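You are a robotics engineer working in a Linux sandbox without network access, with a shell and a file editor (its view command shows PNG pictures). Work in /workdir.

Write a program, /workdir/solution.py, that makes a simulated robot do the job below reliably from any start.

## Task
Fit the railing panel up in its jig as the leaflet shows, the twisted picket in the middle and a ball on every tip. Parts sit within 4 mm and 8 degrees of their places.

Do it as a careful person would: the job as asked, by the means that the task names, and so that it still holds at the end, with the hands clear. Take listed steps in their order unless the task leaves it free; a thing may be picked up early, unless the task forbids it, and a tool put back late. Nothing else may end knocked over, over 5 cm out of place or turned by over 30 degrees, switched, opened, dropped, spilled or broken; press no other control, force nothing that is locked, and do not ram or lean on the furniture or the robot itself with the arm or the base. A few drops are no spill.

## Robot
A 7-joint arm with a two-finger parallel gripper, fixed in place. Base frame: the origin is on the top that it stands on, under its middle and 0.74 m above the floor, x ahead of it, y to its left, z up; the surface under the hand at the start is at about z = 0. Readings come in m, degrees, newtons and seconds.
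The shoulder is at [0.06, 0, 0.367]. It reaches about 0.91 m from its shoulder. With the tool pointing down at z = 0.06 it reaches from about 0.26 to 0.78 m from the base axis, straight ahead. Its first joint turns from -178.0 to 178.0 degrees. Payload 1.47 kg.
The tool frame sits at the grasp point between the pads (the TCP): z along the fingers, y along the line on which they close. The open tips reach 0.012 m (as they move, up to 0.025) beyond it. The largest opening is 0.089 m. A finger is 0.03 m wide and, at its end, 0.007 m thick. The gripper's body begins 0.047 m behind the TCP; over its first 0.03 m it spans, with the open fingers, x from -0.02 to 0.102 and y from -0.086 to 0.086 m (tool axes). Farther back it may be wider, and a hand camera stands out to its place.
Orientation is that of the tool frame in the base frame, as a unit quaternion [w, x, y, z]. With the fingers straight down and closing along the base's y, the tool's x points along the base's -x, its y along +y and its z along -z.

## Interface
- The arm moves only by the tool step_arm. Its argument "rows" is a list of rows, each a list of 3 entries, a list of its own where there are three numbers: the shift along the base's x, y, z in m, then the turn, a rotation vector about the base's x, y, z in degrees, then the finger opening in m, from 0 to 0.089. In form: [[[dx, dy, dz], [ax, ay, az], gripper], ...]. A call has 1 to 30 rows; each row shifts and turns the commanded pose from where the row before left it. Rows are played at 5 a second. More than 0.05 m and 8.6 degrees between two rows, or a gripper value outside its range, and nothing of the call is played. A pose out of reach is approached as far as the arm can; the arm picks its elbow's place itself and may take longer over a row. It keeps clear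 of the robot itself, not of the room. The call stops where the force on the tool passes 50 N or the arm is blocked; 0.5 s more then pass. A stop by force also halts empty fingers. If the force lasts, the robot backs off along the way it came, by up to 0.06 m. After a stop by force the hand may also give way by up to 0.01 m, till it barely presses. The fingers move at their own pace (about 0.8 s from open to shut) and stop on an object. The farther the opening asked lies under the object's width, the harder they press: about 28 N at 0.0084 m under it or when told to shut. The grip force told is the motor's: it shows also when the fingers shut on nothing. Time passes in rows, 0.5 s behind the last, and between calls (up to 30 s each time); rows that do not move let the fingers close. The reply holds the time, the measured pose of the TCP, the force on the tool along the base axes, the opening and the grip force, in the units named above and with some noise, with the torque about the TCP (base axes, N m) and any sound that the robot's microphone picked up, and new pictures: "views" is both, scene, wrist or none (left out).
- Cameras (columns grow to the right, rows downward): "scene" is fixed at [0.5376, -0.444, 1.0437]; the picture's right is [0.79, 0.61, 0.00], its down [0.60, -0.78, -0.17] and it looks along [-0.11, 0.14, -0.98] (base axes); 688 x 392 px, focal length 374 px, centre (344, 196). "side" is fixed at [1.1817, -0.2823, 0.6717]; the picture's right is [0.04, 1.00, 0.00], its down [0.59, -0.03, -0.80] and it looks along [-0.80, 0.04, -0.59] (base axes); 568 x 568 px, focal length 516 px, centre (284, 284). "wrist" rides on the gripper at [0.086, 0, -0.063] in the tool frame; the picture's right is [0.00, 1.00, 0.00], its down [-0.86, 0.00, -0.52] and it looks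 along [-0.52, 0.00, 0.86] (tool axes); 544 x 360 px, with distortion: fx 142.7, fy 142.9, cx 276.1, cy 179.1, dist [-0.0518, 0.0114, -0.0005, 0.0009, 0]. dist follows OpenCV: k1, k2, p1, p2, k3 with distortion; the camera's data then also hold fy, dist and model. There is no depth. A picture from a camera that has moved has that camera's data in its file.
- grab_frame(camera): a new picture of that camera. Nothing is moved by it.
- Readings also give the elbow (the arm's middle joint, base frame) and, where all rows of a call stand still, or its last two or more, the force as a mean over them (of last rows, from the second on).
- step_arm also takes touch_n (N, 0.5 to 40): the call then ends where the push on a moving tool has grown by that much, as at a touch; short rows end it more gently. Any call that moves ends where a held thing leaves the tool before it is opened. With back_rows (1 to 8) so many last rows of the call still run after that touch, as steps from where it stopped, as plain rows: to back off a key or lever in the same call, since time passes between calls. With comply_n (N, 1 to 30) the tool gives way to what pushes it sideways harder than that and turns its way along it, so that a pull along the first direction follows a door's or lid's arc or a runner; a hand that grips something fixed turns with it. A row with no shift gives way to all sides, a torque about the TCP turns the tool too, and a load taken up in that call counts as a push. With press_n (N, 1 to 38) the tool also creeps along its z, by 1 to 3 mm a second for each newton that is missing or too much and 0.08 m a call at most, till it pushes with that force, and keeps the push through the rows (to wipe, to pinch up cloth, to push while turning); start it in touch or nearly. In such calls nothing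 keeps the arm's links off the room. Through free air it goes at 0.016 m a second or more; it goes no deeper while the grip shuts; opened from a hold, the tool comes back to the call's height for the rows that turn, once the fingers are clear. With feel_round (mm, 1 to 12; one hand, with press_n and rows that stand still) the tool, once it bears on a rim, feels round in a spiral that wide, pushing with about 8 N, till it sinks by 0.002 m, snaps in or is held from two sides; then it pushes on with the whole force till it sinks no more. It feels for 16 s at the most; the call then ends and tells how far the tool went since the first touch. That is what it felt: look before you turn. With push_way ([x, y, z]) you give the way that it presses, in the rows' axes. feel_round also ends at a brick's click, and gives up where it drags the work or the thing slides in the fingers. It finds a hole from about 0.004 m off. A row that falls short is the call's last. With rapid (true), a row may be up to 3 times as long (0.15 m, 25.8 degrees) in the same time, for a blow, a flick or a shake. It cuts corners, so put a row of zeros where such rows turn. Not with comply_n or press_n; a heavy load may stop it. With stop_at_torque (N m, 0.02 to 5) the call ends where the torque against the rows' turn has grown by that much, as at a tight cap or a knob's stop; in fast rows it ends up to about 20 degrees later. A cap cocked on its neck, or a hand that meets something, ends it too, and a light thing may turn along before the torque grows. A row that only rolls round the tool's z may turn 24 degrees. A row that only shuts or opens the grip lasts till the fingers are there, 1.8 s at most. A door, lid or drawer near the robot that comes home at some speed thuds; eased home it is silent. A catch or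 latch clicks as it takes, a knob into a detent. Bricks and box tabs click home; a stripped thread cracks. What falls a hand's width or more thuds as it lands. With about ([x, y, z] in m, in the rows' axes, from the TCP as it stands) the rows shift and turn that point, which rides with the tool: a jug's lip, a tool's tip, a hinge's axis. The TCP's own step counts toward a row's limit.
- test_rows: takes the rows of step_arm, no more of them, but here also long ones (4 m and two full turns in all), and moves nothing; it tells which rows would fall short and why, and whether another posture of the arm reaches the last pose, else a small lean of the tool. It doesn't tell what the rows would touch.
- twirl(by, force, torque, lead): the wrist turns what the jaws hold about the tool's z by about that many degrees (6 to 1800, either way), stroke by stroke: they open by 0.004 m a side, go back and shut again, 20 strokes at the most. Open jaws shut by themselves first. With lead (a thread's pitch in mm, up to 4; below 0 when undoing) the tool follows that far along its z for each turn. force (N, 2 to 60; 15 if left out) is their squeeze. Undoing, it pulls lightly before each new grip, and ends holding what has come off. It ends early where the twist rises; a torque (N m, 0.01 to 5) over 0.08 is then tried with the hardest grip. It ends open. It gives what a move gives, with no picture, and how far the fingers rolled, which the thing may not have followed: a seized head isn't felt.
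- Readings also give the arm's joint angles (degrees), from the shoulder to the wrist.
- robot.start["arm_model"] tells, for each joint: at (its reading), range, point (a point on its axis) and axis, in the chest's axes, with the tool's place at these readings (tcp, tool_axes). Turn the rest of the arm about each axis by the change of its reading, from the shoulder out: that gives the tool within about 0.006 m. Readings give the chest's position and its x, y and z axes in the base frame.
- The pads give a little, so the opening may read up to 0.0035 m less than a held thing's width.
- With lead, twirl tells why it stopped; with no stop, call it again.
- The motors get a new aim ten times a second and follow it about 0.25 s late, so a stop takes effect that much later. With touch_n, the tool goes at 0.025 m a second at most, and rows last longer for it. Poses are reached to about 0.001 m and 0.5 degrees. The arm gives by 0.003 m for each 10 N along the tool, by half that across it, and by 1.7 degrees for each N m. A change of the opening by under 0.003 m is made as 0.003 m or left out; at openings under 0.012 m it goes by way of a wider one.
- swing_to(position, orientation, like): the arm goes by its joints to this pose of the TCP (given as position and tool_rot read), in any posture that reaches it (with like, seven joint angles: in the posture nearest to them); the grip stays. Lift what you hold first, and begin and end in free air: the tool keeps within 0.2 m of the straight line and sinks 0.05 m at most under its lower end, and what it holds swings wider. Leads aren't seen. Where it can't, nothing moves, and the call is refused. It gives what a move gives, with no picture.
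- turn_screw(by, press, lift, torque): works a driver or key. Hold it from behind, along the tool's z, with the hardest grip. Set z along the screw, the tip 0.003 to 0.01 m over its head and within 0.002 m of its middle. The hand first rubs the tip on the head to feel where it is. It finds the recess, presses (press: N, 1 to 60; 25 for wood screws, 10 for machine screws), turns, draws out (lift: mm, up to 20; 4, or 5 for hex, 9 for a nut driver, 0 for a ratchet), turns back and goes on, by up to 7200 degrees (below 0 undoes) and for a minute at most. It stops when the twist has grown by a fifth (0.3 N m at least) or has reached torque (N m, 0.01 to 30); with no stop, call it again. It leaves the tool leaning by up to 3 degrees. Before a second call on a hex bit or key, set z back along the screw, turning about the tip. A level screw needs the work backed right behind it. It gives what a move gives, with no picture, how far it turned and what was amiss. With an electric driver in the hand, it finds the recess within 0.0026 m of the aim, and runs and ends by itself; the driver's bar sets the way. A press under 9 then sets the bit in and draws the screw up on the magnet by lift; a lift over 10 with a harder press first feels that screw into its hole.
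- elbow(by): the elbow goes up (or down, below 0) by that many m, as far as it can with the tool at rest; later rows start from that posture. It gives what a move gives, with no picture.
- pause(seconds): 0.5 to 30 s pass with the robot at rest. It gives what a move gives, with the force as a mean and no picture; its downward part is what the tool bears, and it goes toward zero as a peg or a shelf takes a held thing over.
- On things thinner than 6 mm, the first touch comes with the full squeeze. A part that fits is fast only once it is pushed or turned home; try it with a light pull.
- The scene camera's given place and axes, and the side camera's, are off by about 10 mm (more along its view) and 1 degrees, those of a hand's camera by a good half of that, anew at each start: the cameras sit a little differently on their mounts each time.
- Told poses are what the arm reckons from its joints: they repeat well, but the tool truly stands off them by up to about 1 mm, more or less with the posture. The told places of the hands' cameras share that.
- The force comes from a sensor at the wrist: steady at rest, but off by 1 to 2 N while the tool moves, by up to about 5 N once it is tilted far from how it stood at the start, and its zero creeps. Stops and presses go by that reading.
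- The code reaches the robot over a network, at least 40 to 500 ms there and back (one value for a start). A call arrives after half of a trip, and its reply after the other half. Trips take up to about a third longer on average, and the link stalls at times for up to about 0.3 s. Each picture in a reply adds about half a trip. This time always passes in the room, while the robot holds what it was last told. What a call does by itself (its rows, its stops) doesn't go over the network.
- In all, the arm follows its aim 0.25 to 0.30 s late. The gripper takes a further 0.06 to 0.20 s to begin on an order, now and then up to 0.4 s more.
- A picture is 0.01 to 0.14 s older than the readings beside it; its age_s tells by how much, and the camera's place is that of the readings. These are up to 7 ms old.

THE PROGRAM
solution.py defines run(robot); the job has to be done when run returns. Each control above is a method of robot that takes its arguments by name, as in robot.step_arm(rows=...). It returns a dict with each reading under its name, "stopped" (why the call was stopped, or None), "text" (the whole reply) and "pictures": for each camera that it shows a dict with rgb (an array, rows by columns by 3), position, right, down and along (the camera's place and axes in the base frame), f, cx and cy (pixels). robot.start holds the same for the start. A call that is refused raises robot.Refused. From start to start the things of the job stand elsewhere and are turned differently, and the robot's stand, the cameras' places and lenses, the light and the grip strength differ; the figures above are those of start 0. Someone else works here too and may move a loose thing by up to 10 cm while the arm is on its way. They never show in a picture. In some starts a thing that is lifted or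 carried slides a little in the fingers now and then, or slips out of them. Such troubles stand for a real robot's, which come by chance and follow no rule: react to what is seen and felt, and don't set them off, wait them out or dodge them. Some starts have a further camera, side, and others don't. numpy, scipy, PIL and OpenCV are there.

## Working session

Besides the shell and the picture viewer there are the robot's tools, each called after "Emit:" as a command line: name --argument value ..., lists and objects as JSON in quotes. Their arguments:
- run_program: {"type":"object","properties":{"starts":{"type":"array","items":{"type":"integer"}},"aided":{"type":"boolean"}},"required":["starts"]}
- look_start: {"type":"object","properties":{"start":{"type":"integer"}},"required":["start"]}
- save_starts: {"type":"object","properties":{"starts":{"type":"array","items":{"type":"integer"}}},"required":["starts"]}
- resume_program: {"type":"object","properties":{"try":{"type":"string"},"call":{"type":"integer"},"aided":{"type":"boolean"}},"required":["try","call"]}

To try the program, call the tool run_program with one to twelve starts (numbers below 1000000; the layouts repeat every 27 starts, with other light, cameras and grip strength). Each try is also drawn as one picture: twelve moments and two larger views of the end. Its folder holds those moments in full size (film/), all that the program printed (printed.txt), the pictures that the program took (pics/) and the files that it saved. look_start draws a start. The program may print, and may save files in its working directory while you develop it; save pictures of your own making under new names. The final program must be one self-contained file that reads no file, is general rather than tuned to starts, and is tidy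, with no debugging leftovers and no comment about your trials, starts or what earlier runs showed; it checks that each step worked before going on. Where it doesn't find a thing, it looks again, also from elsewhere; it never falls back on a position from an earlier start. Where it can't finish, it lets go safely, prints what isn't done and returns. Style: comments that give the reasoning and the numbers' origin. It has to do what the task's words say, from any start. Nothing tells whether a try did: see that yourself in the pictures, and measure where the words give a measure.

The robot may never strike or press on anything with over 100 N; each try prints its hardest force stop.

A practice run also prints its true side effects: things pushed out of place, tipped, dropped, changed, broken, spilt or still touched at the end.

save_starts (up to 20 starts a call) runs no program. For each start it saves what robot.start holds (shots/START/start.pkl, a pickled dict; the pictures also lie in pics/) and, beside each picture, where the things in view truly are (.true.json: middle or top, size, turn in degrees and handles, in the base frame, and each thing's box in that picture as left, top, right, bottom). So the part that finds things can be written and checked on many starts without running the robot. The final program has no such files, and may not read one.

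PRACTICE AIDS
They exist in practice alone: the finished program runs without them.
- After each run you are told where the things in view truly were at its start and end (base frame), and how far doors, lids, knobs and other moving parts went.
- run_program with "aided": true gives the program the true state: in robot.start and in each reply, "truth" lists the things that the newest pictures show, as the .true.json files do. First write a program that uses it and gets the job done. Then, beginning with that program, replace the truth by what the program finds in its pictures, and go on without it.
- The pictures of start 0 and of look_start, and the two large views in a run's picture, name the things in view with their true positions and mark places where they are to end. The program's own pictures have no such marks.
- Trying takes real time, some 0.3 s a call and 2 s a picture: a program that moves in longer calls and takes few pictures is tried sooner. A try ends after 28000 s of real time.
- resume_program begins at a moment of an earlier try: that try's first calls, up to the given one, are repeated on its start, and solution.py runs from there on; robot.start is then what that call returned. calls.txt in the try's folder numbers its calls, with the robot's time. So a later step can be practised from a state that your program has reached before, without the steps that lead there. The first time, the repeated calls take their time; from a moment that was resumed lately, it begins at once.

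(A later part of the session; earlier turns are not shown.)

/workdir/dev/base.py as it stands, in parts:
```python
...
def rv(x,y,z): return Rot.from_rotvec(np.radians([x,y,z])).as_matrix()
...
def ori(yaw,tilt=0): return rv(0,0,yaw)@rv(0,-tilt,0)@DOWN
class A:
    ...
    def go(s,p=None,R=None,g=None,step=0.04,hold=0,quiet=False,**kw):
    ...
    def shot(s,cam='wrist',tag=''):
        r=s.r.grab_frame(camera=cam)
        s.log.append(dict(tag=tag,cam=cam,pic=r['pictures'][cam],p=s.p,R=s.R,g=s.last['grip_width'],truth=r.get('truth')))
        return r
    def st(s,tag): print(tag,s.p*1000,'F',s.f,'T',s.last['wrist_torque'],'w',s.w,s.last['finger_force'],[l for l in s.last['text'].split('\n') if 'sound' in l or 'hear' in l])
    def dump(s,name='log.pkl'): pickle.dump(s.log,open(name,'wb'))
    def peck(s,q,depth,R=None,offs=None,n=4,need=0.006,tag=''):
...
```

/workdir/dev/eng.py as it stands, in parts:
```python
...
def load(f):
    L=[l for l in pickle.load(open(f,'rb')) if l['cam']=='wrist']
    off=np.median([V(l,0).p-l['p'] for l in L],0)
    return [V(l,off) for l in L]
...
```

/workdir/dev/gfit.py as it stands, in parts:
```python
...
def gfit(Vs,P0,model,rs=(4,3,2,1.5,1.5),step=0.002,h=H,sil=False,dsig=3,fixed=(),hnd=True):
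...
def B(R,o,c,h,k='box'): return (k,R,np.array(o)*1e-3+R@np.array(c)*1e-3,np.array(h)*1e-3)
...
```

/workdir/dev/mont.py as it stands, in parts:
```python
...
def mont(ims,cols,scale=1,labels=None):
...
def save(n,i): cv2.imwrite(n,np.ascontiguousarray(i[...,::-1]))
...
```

View /workdir/v/a.png

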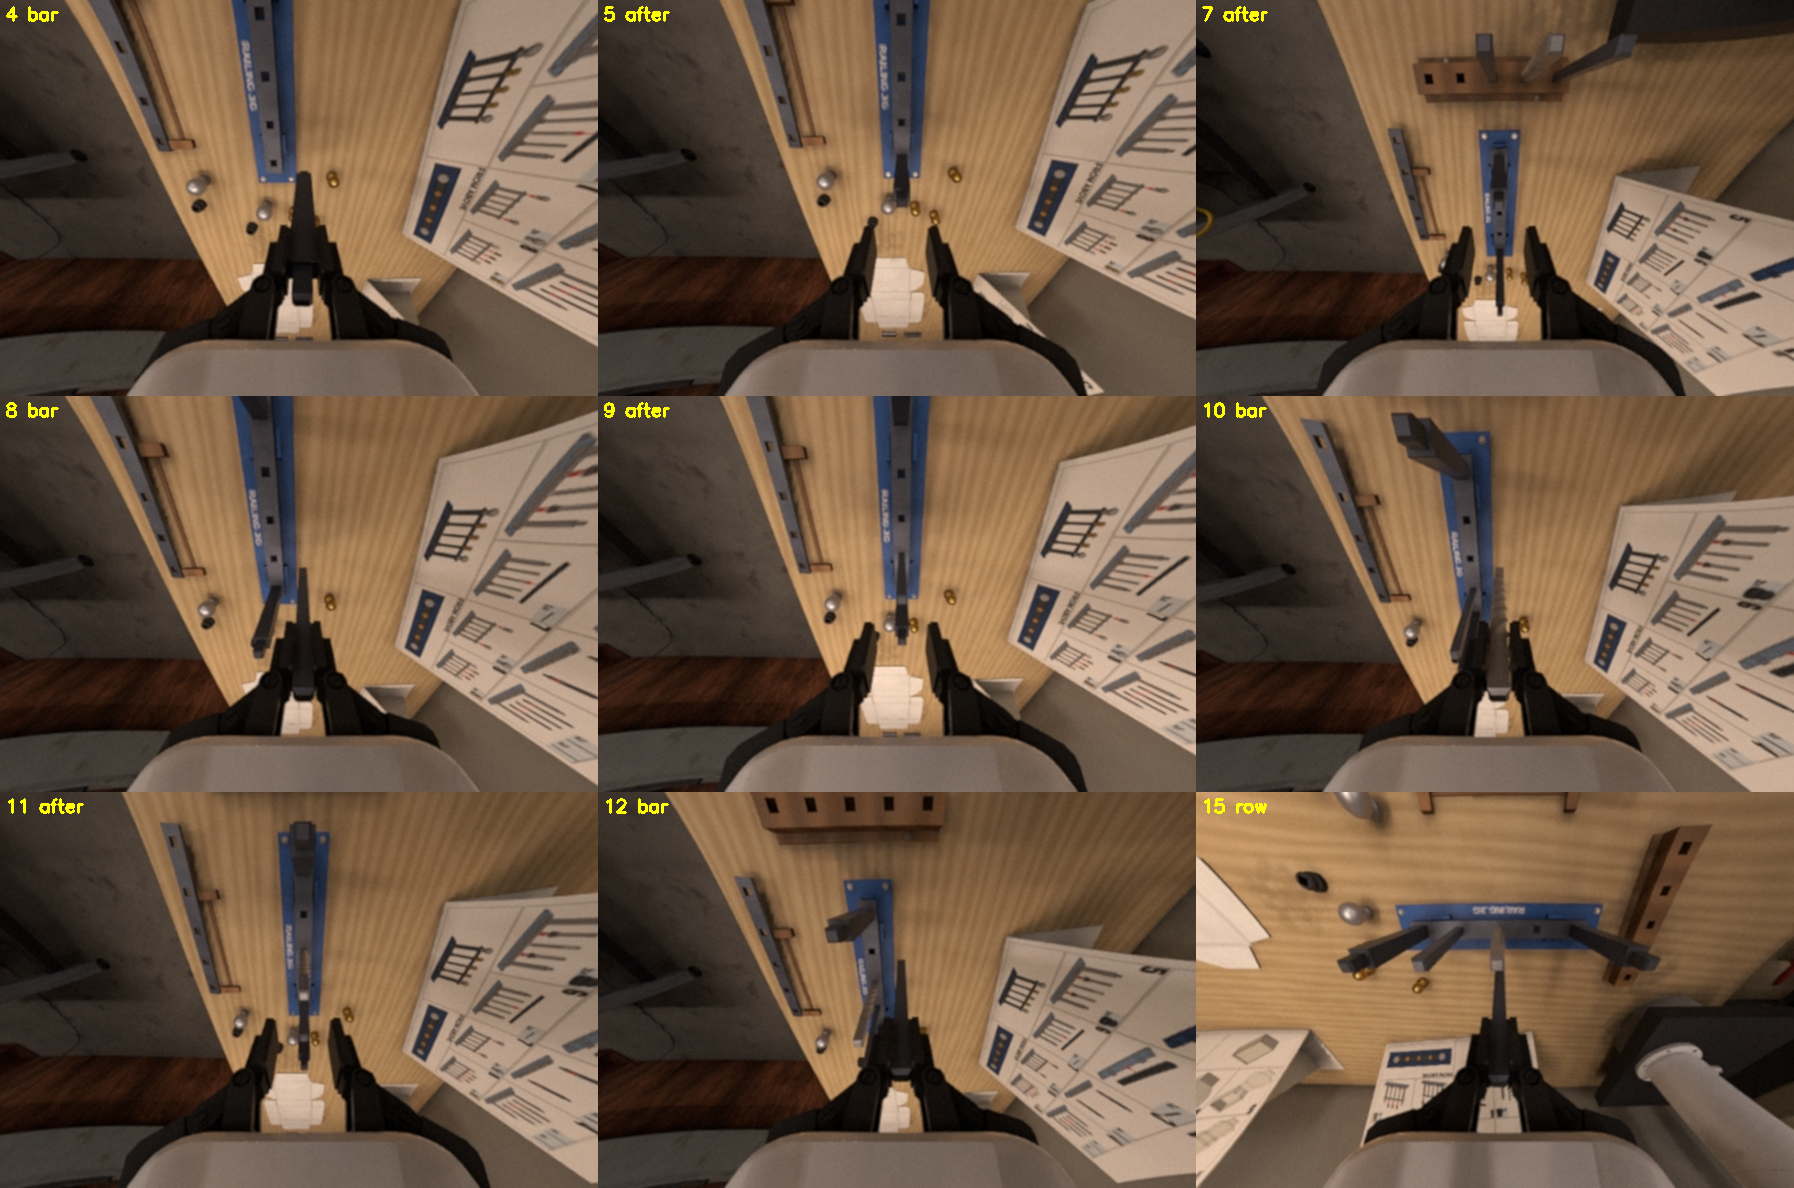

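View /workdir/runs/010_start0/film.png

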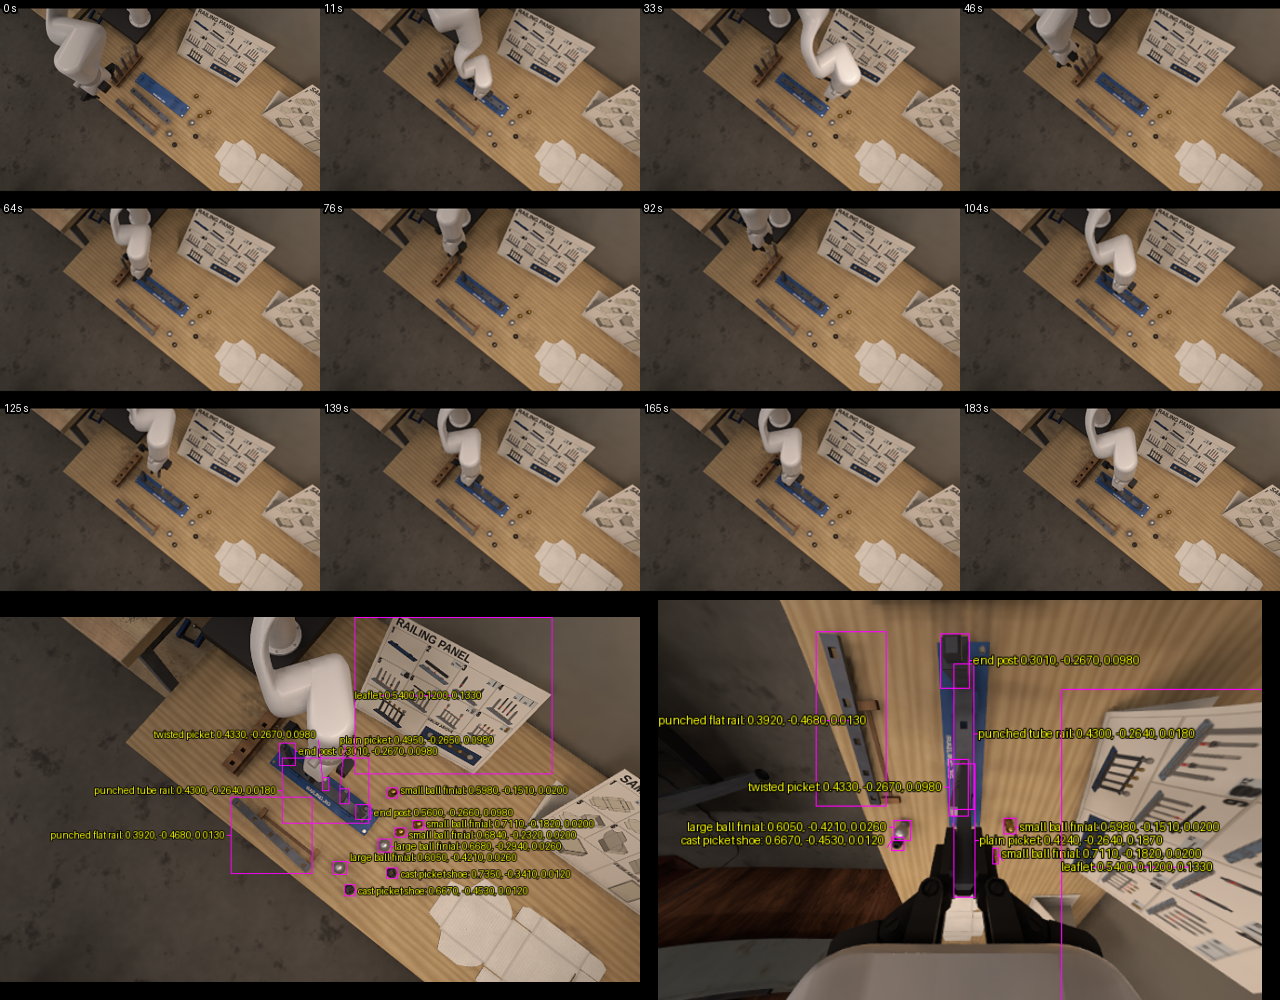

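```bash
cd /workdir/dev; cat > f2.py <<'E'
from gfit import *
Vs=load('/workdir/runs/010_start0/log.pkl'); print([(i,v.tag) for i,v in enumerate(Vs)])
def bars(spec):
    def f(p):
        out=[]
        for n,post in spec:
            d=np.array([p['lx'+n],p['ly'+n],160.]); d/=np.linalg.norm(d); R=rv(np.cross([0,0,1],d)); o=[p['x'+n],p['y'+n],28]
            if post: out+=[B(R,o,[0,0,70],[9.85,9.85,70]),B(R,o,[0,0,(140+p['top']-28)/2],[5.85,5.85,(p['top']-28-140)/2])]
            else: out+=[B(R,o,[0,0,(p['top']-28)/2],[5.85,5.85,(p['top']-28)/2])]
        return out
    return f
def P(**k):
    d={'top':186}
    for n,x in k.items(): d.update({'x'+n:x,'y'+n:-264,'lx'+n:0,'ly'+n:0})
    return d
ims=[]
ims+=gfit([Vs[5],Vs[8]],P(a=560),bars([('a',1)]),step=0.003,rs=(4,3,2,2))
ims+=gfit([Vs[7],Vs[10],Vs[12]],P(b=300),bars([('b',1)]),step=0.003,rs=(5,4,3,2,2))
ims+=gfit([Vs[14],Vs[15]],P(a=560,b=300,c=495,d=430),bars([('a',1),('b',1),('c',0),('d',0)]),step=0.003,rs=(6,5,4,3,2,2))
def tube(p):
    R=rv(np.radians([0,p['pitch'],0]))@rv(np.radians([0,0,p['yaw']])); o=[p['x'],p['y'],p['z']]
    return [B(R,o,[0,0,0],[150,15,10])]+[B(R,o,[i*65,0,9],[6,6,1],'hole') for i in range(-2,3)]
for i,(x,y,z,yaw) in enumerate([(418.7,-362.7,10,-3.75),(418.7,-362.7,64,-3.75),(430,-264,40,0),(430,-264,18,0)]):
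    print(Vs[i].p*1000); ims+=gfit([Vs[i]],dict(x=x,y=y,z=z,yaw=yaw,pitch=0),tube,step=0.003,rs=(6,5,4,3,2,2),dsig=100)[:1 if i==2 else 0]
save('/workdir/v/a.png',mont(ims,4))
E
python3 f2.py
```

```text
[(0, 'tube0'), (1, 'tube1'), (2, 'tube2'), (3, 'tube3'), (4, 'bar'), (5, 'after'), (6, 'bar'), (7, 'after'), (8, 'bar'), (9, 'after'), (10, 'bar'), (11, 'after'), (12, 'bar'), (13, 'row'), (14, 'row')]
0.194 {'top': 183.79, 'xa': 560.35, 'ya': -264.09, 'lxa': 0.14, 'lya': 0.27}
0.155 {'top': 185.37, 'xb': 300.49, 'yb': -264.73, 'lxb': 0.02, 'lyb': 0.43}Traceback (most recent call last):
  File "/workdir/dev/f2.py", line 19, in <module>
    ims+=gfit([Vs[14],Vs[15]],P(a=560,b=300,c=495,d=430),bars([('a',1),('b',1),('c',0),('d',0)]),step=0.003,rs=(6,5,4,3,2,2))
                      ~~^^^^
IndexError: list index out of range
```

View /workdir/v/a.png

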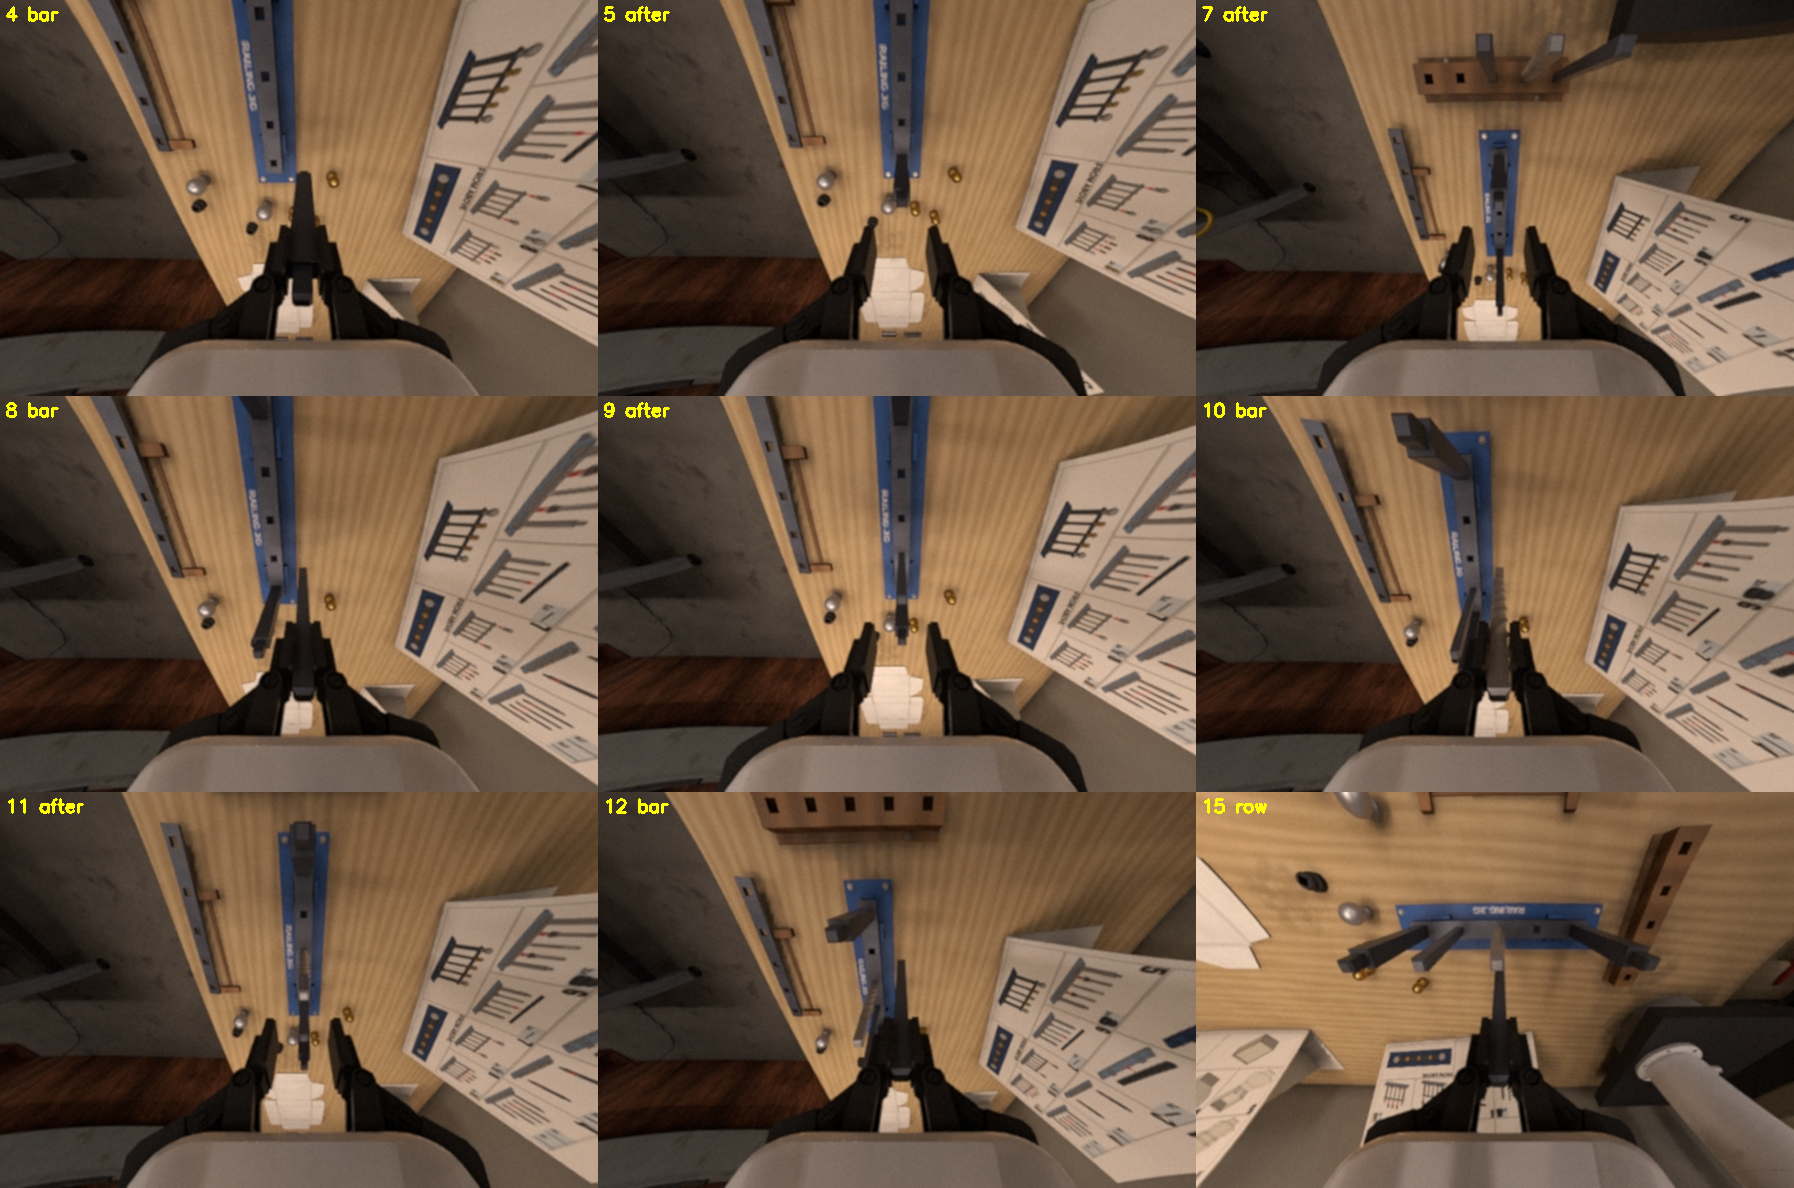

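```bash
cd /workdir/dev; sed -i 's/Vs\[14\],Vs\[15\]/Vs[13],Vs[14]/' f2.py; python3 f2.py | tail -n +2
```

```text
0.194 {'top': 183.79, 'xa': 560.35, 'ya': -264.09, 'lxa': 0.14, 'lya': 0.27}
0.155 {'top': 185.37, 'xb': 300.49, 'yb': -264.73, 'lxb': 0.02, 'lyb': 0.43}
0.167 {'top': 185.6, 'xa': 561.34, 'ya': -263.26, 'lxa': -1.8, 'lya': -0.68, 'xb': 300.84, 'yb': -264.1, 'lxb': 1.02, 'lyb': -0.92, 'xc': 495.68, 'yc': -263.96, 'lxc': -0.29, 'lyc': 0.09, 'xd': 435.23, 'yd': -273.05, 'lxd': -4.66, 'lyd': 8.64}
[ 418.782 -362.299   26.194]
0.114 {'x': 418.58, 'y': -362.14, 'z': 9.58, 'yaw': -3.74, 'pitch': -0.26}
[ 418.688 -362.819   80.194]
0.135 {'x': 418.46, 'y': -362.71, 'z': 63.29, 'yaw': -3.7, 'pitch': -0.18}
[ 430.6   -264.128   56.165]
0.148 {'x': 430.02, 'y': -264.0, 'z': 39.64, 'yaw': 0.14, 'pitch': 0.08}
[ 430.787 -264.231   34.32 ]
0.14 {'x': 430.38, 'y': -264.1, 'z': 17.94, 'yaw': -0.06, 'pitch': -0.18}
```

```bash
cd /workdir; grep -n grab runs/010_start0/calls.txt | cut -d: -f2 | tr '\n' ';'; cat dev/base.py > solution.py; cat >> solution.py <<'E'
def run(robot):
    a=A(robot); R0=ori(0); a.g=0.04
    J=lambda t: print(t,a.last['joint angles'],a.last['elbow'])
    y=-0.174; x=0.365; Rt=ori(0,-20)
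    a.go([0.25,-0.22,0.27],Rt); a.go([0.17,y,0.24],Rt); J('above'); a.go([0.17,y,0.165],hold=3); J('at'); a.go(g=0.0,hold=3); a.st('grip'); dx=a.p[0]-0.17
    a.go([0.17,y,0.2],step=0.01); a.go([0.17,y,0.24]); a.go([x,-0.18,0.24],hold=2); a.shot(tag='bar'); a.go([x,-0.264,0.22])
    if not a.peck([x+dx,-0.264,0.165-0.004+0.028],0.025,Rt,tag='bar'): return
    a.go(g=0.04,hold=3); a.go([x,-0.264,0.27],hold=2); a.go([0.43,-0.264,0.27],ori(90),g=0.089)
    for yy in (-0.264,-0.23): a.go([0.43,yy,0.25],hold=2); a.shot(tag='row')
    a.go([0.43,-0.30,0.27],ori(90,40));a.go([0.43,-0.27,0.235],ori(90,50),hold=2); a.shot(tag='level'); a.go([0.43,-0.30,0.29]); a.go(R=ori(0))
    for (sx,sy,yaw),x in [((0.6667,-0.4528,-27),0.495),((0.735,-0.3409,-26),0.365)]:
        Rg=ori(yaw,25)
        a.go([0.62,-0.42,0.27],ori(yaw)); a.go([sx,sy,0.12],Rg,g=0.05); a.go([sx,sy,0.026],hold=3); a.st('at shoe'); a.go(g=0.015,hold=3); a.st('grip'); a.shot(tag='shoe'); d=a.p-[sx,sy,0]
        a.go([sx,sy,0.12]); a.go([0.62,-0.42,0.26]); Rp=ori(0,25); d=rv(0,0,-yaw)@d; a.go([x,-0.264,0.26],Rp); 
        a.go([x+d[0],-0.264+d[1],0.188+d[2]+0.01],hold=2); a.shot(tag='shoe over')
        if not a.peck(np.array([x,-0.264,0.188])+d,0.03,Rp,tag='shoe',n=3): return
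        a.shot(tag='shoe on'); a.go(g=0.05,hold=3); print(a.last['text']); a.go([x,-0.264,0.27],hold=2)
    a.shot('side')
    a.dump()
E
```

```text
4 6.5 s grab_frame;6 8.3 s grab_frame;9 11.4 s grab_frame;11 14.5 s grab_frame;21 32.9 s grab_frame;27 42.7 s grab_frame;35 55.9 s grab_frame;41 65.8 s grab_frame;49 78.7 s grab_frame;55 88.7 s grab_frame;63 102.4 s grab_frame;69 112.6 s grab_frame;77 125.2 s grab_frame;118 174.2 s grab_frame;120 177.7 s grab_frame;122 179.6 s grab_frame;
```

Emit:
resume_program --try "runs/010_start0" --call 68

```text
start 0: the program ran to its end; ended at 225 s after 72 calls; force stops 1, the hardest at 50 N; side effects: rl shoe0 is still touched; picture: runs/011_start0/film.png
truly, at the start (base frame, m): punched tube rail middle [0.419, -0.363, 0.01], turned -4.0 degrees; punched flat rail middle [0.392, -0.468, 0.013], turned -5.0 degrees; end post middle [0.17, -0.374, 0.098], turned 0.0 degrees; end post middle [0.17, -0.324, 0.098], turned 0.0 degrees; plain picket middle [0.17, -0.274, 0.094], turned 0.0 degrees; twisted picket middle [0.17, -0.224, 0.094], turned 0.0 degrees; plain picket middle [0.17, -0.174, 0.094], turned 0.0 degrees; cast picket shoe middle [0.667, -0.453, 0.012], turned -28.0 degrees; cast picket shoe middle [0.735, -0.341, 0.012], turned -26.0 degrees; large ball finial middle [0.668, -0.294, 0.026], turned 10.0 degrees; small ball finial middle [0.598, -0.151, 0.02], turned 35.0 degrees; small ball finial middle [0.684, -0.232, 0.02], turned 11.0 degrees; small ball finial middle [0.711, -0.182, 0.02], turned 14.0 degrees; large ball finial middle [0.605, -0.421, 0.026], turned 6.0 degrees
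truly, at the end (base frame, m): punched tube rail middle [0.43, -0.264, 0.018], turned 0.0 degrees; punched flat rail middle [0.392, -0.468, 0.013], turned -5.0 degrees; end post middle [0.56, -0.264, 0.098], turned 0.0 degrees; end post middle [0.3, -0.265, 0.098], turned 0.0 degrees; plain picket middle [0.495, -0.264, 0.098], turned 0.0 degrees; twisted picket middle [0.43, -0.264, 0.098], turned 0.0 degrees; plain picket middle [0.365, -0.264, 0.098], turned 0.0 degrees; cast picket shoe middle [0.495, -0.266, 0.203], turned -8.0 degrees; cast picket shoe middle [0.735, -0.341, 0.012], turned -26.0 degrees; large ball finial middle [0.668, -0.294, 0.026], turned 10.0 degrees; small ball finial middle [0.598, -0.151, 0.02], turned 35.0 degrees; small ball finial middle [0.684, -0.232, 0.02], turned 11.0 degrees; small ball finial middle [0.711, -0.182, 0.02], turned 14.0 degrees; large ball finial middle [0.605, -0.421, 0.026], turned 6.0 degrees; leaflet middle [0.54, 0.12, 0.133], turned 7.0 degrees
above [-75.4, -43.4, 32.7, 163.7, 6.7, 67.5, 124.1] [0.0451, 0.1711, 0.6101]
at [-79.1, -29.5, 40.0, 169.4, 6.0, 48.7, 130.3] [0.0721, 0.1139, 0.642]
grip [ 169.7 -174.2  164.8] F [ 0.4 -0.2 -0.2] T [0.01, 0.06, -0.02] w 0.012 27.6 []
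bar (0, 0) [ 364.3 -264.2  169.1] F [ 0.4 -0.4 -2.2] T [0.07, 0.0, -0.02] w 0.012 27.9 []
STOP stopped in row 5: the force on the tool passed its limit at 50 N (the readings are from after the stop); the commanded pose is now the measured one
at shoe [ 665.8 -451.2   27. ] F [ 0.5 -1.   0.9] T [0.1, 0.03, 0.03] w 0.05 0.5 []
grip [ 666.1 -451.7   29. ] F [-0.3 -0.2  2.7] T [0.1, 0.03, 0.02] w 0.0288 27.4 []
shoe (0, 0) [ 494.3 -263.2  213.6] F [ 0.1 -0.3  0.1] T [0.03, 0.01, 0.02] w 0.0288 28.2 []
shoe (1.5, 0) [ 495.9 -263.9  213.7] F [-0.1 -0.3  0. ] T [0.03, -0.03, 0.04] w 0.0288 27.9 []
shoe (0, 1.5) [ 493.5 -261.3  213.5] F [ 0.4 -0.6  0.2] T [0.04, 0.01, 0.04] w 0.0288 27.3 []
shoe (-1.5, 0) [ 492.6 -263.4  213.4] F [ 0.1 -0.5  0.1] T [0.03, -0.03, 0.04] w 0.0288 27.6 []
shoe (0, -1.5) [ 493.3 -264.6  213.3] F [ 0.1 -0.4  0. ] T [0.04, -0.02, 0.04] w 0.0288 28.4 []
shoe (1.5, 1.5) [ 496.4 -262.2  213.7] F [ 0.1 -0.6 -0.1] T [0.05, -0.01, 0.06] w 0.0288 27.5 []
shoe (-1.5, 1.5) [ 492.5 -261.8  213.5] F [ 0.1 -0.6  0. ] T [0.05, -0.03, 0.04] w 0.0288 27.2 []
shoe (-1.5, -1.5) [ 491.9 -264.   213.4] F [ 0.4 -0.7  0.1] T [0.07, 0.03, 0.05] w 0.0288 28.0 []
shoe (1.5, -1.5) [ 495.4 -264.9  213.2] F [ 0.2 -0.4  0. ] T [0.04, 0.01, 0.04] w 0.0288 28.0 []
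shoe (3, 0) [ 497.6 -263.6  216.6] F [ 0.  -0.4 -0.2] T [0.06, 0.0, 0.03] w 0.0288 28.0 []
shoe (0, 3) [ 493.  -260.   216.7] F [ 0.1 -0.5  0.1] T [0.05, -0.01, 0.04] w 0.0288 28.1 []
shoe (-3, 0) [ 491.2 -263.4  213.4] F [ 0.  -0.6  0.3] T [0.06, -0.03, 0.05] w 0.0288 27.6 []
shoe (0, -3) [ 494.4 -266.4  213.3] F [ 0.  -0.7  0. ] T [0.09, -0.02, 0.06] w 0.0288 27.2 []
```

```bash
cd /workdir; ls; ls dev runs; cat dev/base.py; cat solution.py | sed -n '/^def run/,$p'
```

```text
dev
pics
runs
shots
solution.py
start0
v
dev:
ba1.pkl
ba1.py
ba2.pkl
ba2.py
base.py
eng.py
f1.py
f2.py
gfit.py
lay.py
mont.py
vis0.py

runs:
002_start1
004_start0
005_start2
005_start23
006_start0
007_start0
008_start0
009_start0
010_start0
011_start0
import numpy as np, pickle
from scipy.spatial.transform import Rotation as Rot
np.set_printoptions(suppress=True,linewidth=170,precision=1)
DOWN=np.diag([-1.,1,-1])
def rv(x,y,z): return Rot.from_rotvec(np.radians([x,y,z])).as_matrix()
def q2R(q): return Rot.from_quat([q[1],q[2],q[3],q[0]]).as_matrix()
def ori(yaw,tilt=0): return rv(0,0,yaw)@rv(0,-tilt,0)@DOWN
class A:
    def __init__(s,robot):
        s.r=robot; s.take(robot.start); s.cp,s.cR=s.p,s.R; s.g=min(robot.start['grip_width'],0.089); s.log=[]
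    def take(s,r):
        s.last=r; s.p=np.array(r['position']); s.R=q2R(r['tool_rot']); s.f=np.array(r['wrist_force']); s.w=r['grip_width']; return r
    def go(s,p=None,R=None,g=None,step=0.04,hold=0,quiet=False,**kw):
        p=s.cp if p is None else np.array(p,float); R=s.cR if R is None else R
        if g is not None: s.g=g
        d=p-s.cp; w=Rot.from_matrix(R@s.cR.T).as_rotvec(degrees=True)
        n=int(max(1,np.ceil(np.linalg.norm(d)/step),np.ceil(np.linalg.norm(w)/8)))
        rows=[[list(d/n),list(w/n),s.g]]*n+[[[0,0,0],[0,0,0],s.g]]*hold
        s.cp,s.cR=p,R
        while rows:
            r=s.take(s.r.step_arm(rows=rows[:30],**kw)); rows=rows[30:]
            if r['stopped']:
                if not quiet: print('STOP',r['stopped'])
                s.cp,s.cR=s.p,s.R; break
        return r
    def shot(s,cam='wrist',tag=''):
        r=s.r.grab_frame(camera=cam)
        s.log.append(dict(tag=tag,cam=cam,pic=r['pictures'][cam],p=s.p,R=s.R,g=s.last['grip_width'],truth=r.get('truth')))
        return r
    def st(s,tag): print(tag,s.p*1000,'F',s.f,'T',s.last['wrist_torque'],'w',s.w,s.last['finger_force'],[l for l in s.last['text'].split('\n') if 'sound' in l or 'hear' in l])
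    def dump(s,name='log.pkl'): pickle.dump(s.log,open(name,'wb'))
    def peck(s,q,depth,R=None,offs=None,n=4,need=0.006,tag=''):
        offs=offs or [(0,0),(1.5,0),(0,1.5),(-1.5,0),(0,-1.5),(1.5,1.5),(-1.5,1.5),(-1.5,-1.5),(1.5,-1.5),(3,0),(0,3),(-3,0),(0,-3)]
        for o in offs:
            p=np.array(q)+[o[0]/1000,o[1]/1000,0]
            s.go(p+[0,0,0.003],R,hold=2); s.go(p-[0,0,depth],step=0.002,touch_n=n,quiet=True); s.st(f'{tag} {o}')
            if s.p[2]<q[2]-need: return True
            s.go([*s.cp[:2],q[2]+0.003],R)
        return False
def run(robot):
    a=A(robot); R0=ori(0); a.g=0.04
    J=lambda t: print(t,a.last['joint angles'],a.last['elbow'])
    y=-0.174; x=0.365; Rt=ori(0,-20)
    a.go([0.25,-0.22,0.27],Rt); a.go([0.17,y,0.24],Rt); J('above'); a.go([0.17,y,0.165],hold=3); J('at'); a.go(g=0.0,hold=3); a.st('grip'); dx=a.p[0]-0.17
    a.go([0.17,y,0.2],step=0.01); a.go([0.17,y,0.24]); a.go([x,-0.18,0.24],hold=2); a.shot(tag='bar'); a.go([x,-0.264,0.22])
    if not a.peck([x+dx,-0.264,0.165-0.004+0.028],0.025,Rt,tag='bar'): return
    a.go(g=0.04,hold=3); a.go([x,-0.264,0.27],hold=2); a.go([0.43,-0.264,0.27],ori(90),g=0.089)
    for yy in (-0.264,-0.23): a.go([0.43,yy,0.25],hold=2); a.shot(tag='row')
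    a.go([0.43,-0.30,0.27],ori(90,40));a.go([0.43,-0.27,0.235],ori(90,50),hold=2); a.shot(tag='level'); a.go([0.43,-0.30,0.29]); a.go(R=ori(0))
    for (sx,sy,yaw),x in [((0.6667,-0.4528,-27),0.495),((0.735,-0.3409,-26),0.365)]:
        Rg=ori(yaw,25)
        a.go([0.62,-0.42,0.27],ori(yaw)); a.go([sx,sy,0.12],Rg,g=0.05); a.go([sx,sy,0.026],hold=3); a.st('at shoe'); a.go(g=0.015,hold=3); a.st('grip'); a.shot(tag='shoe'); d=a.p-[sx,sy,0]
        a.go([sx,sy,0.12]); a.go([0.62,-0.42,0.26]); Rp=ori(0,25); d=rv(0,0,-yaw)@d; a.go([x,-0.264,0.26],Rp); 
        a.go([x+d[0],-0.264+d[1],0.188+d[2]+0.01],hold=2); a.shot(tag='shoe over')
        if not a.peck(np.array([x,-0.264,0.188])+d,0.03,Rp,tag='shoe',n=3): return
        a.shot(tag='shoe on'); a.go(g=0.05,hold=3); print(a.last['text']); a.go([x,-0.264,0.27],hold=2)
    a.shot('side')
    a.dump()
```

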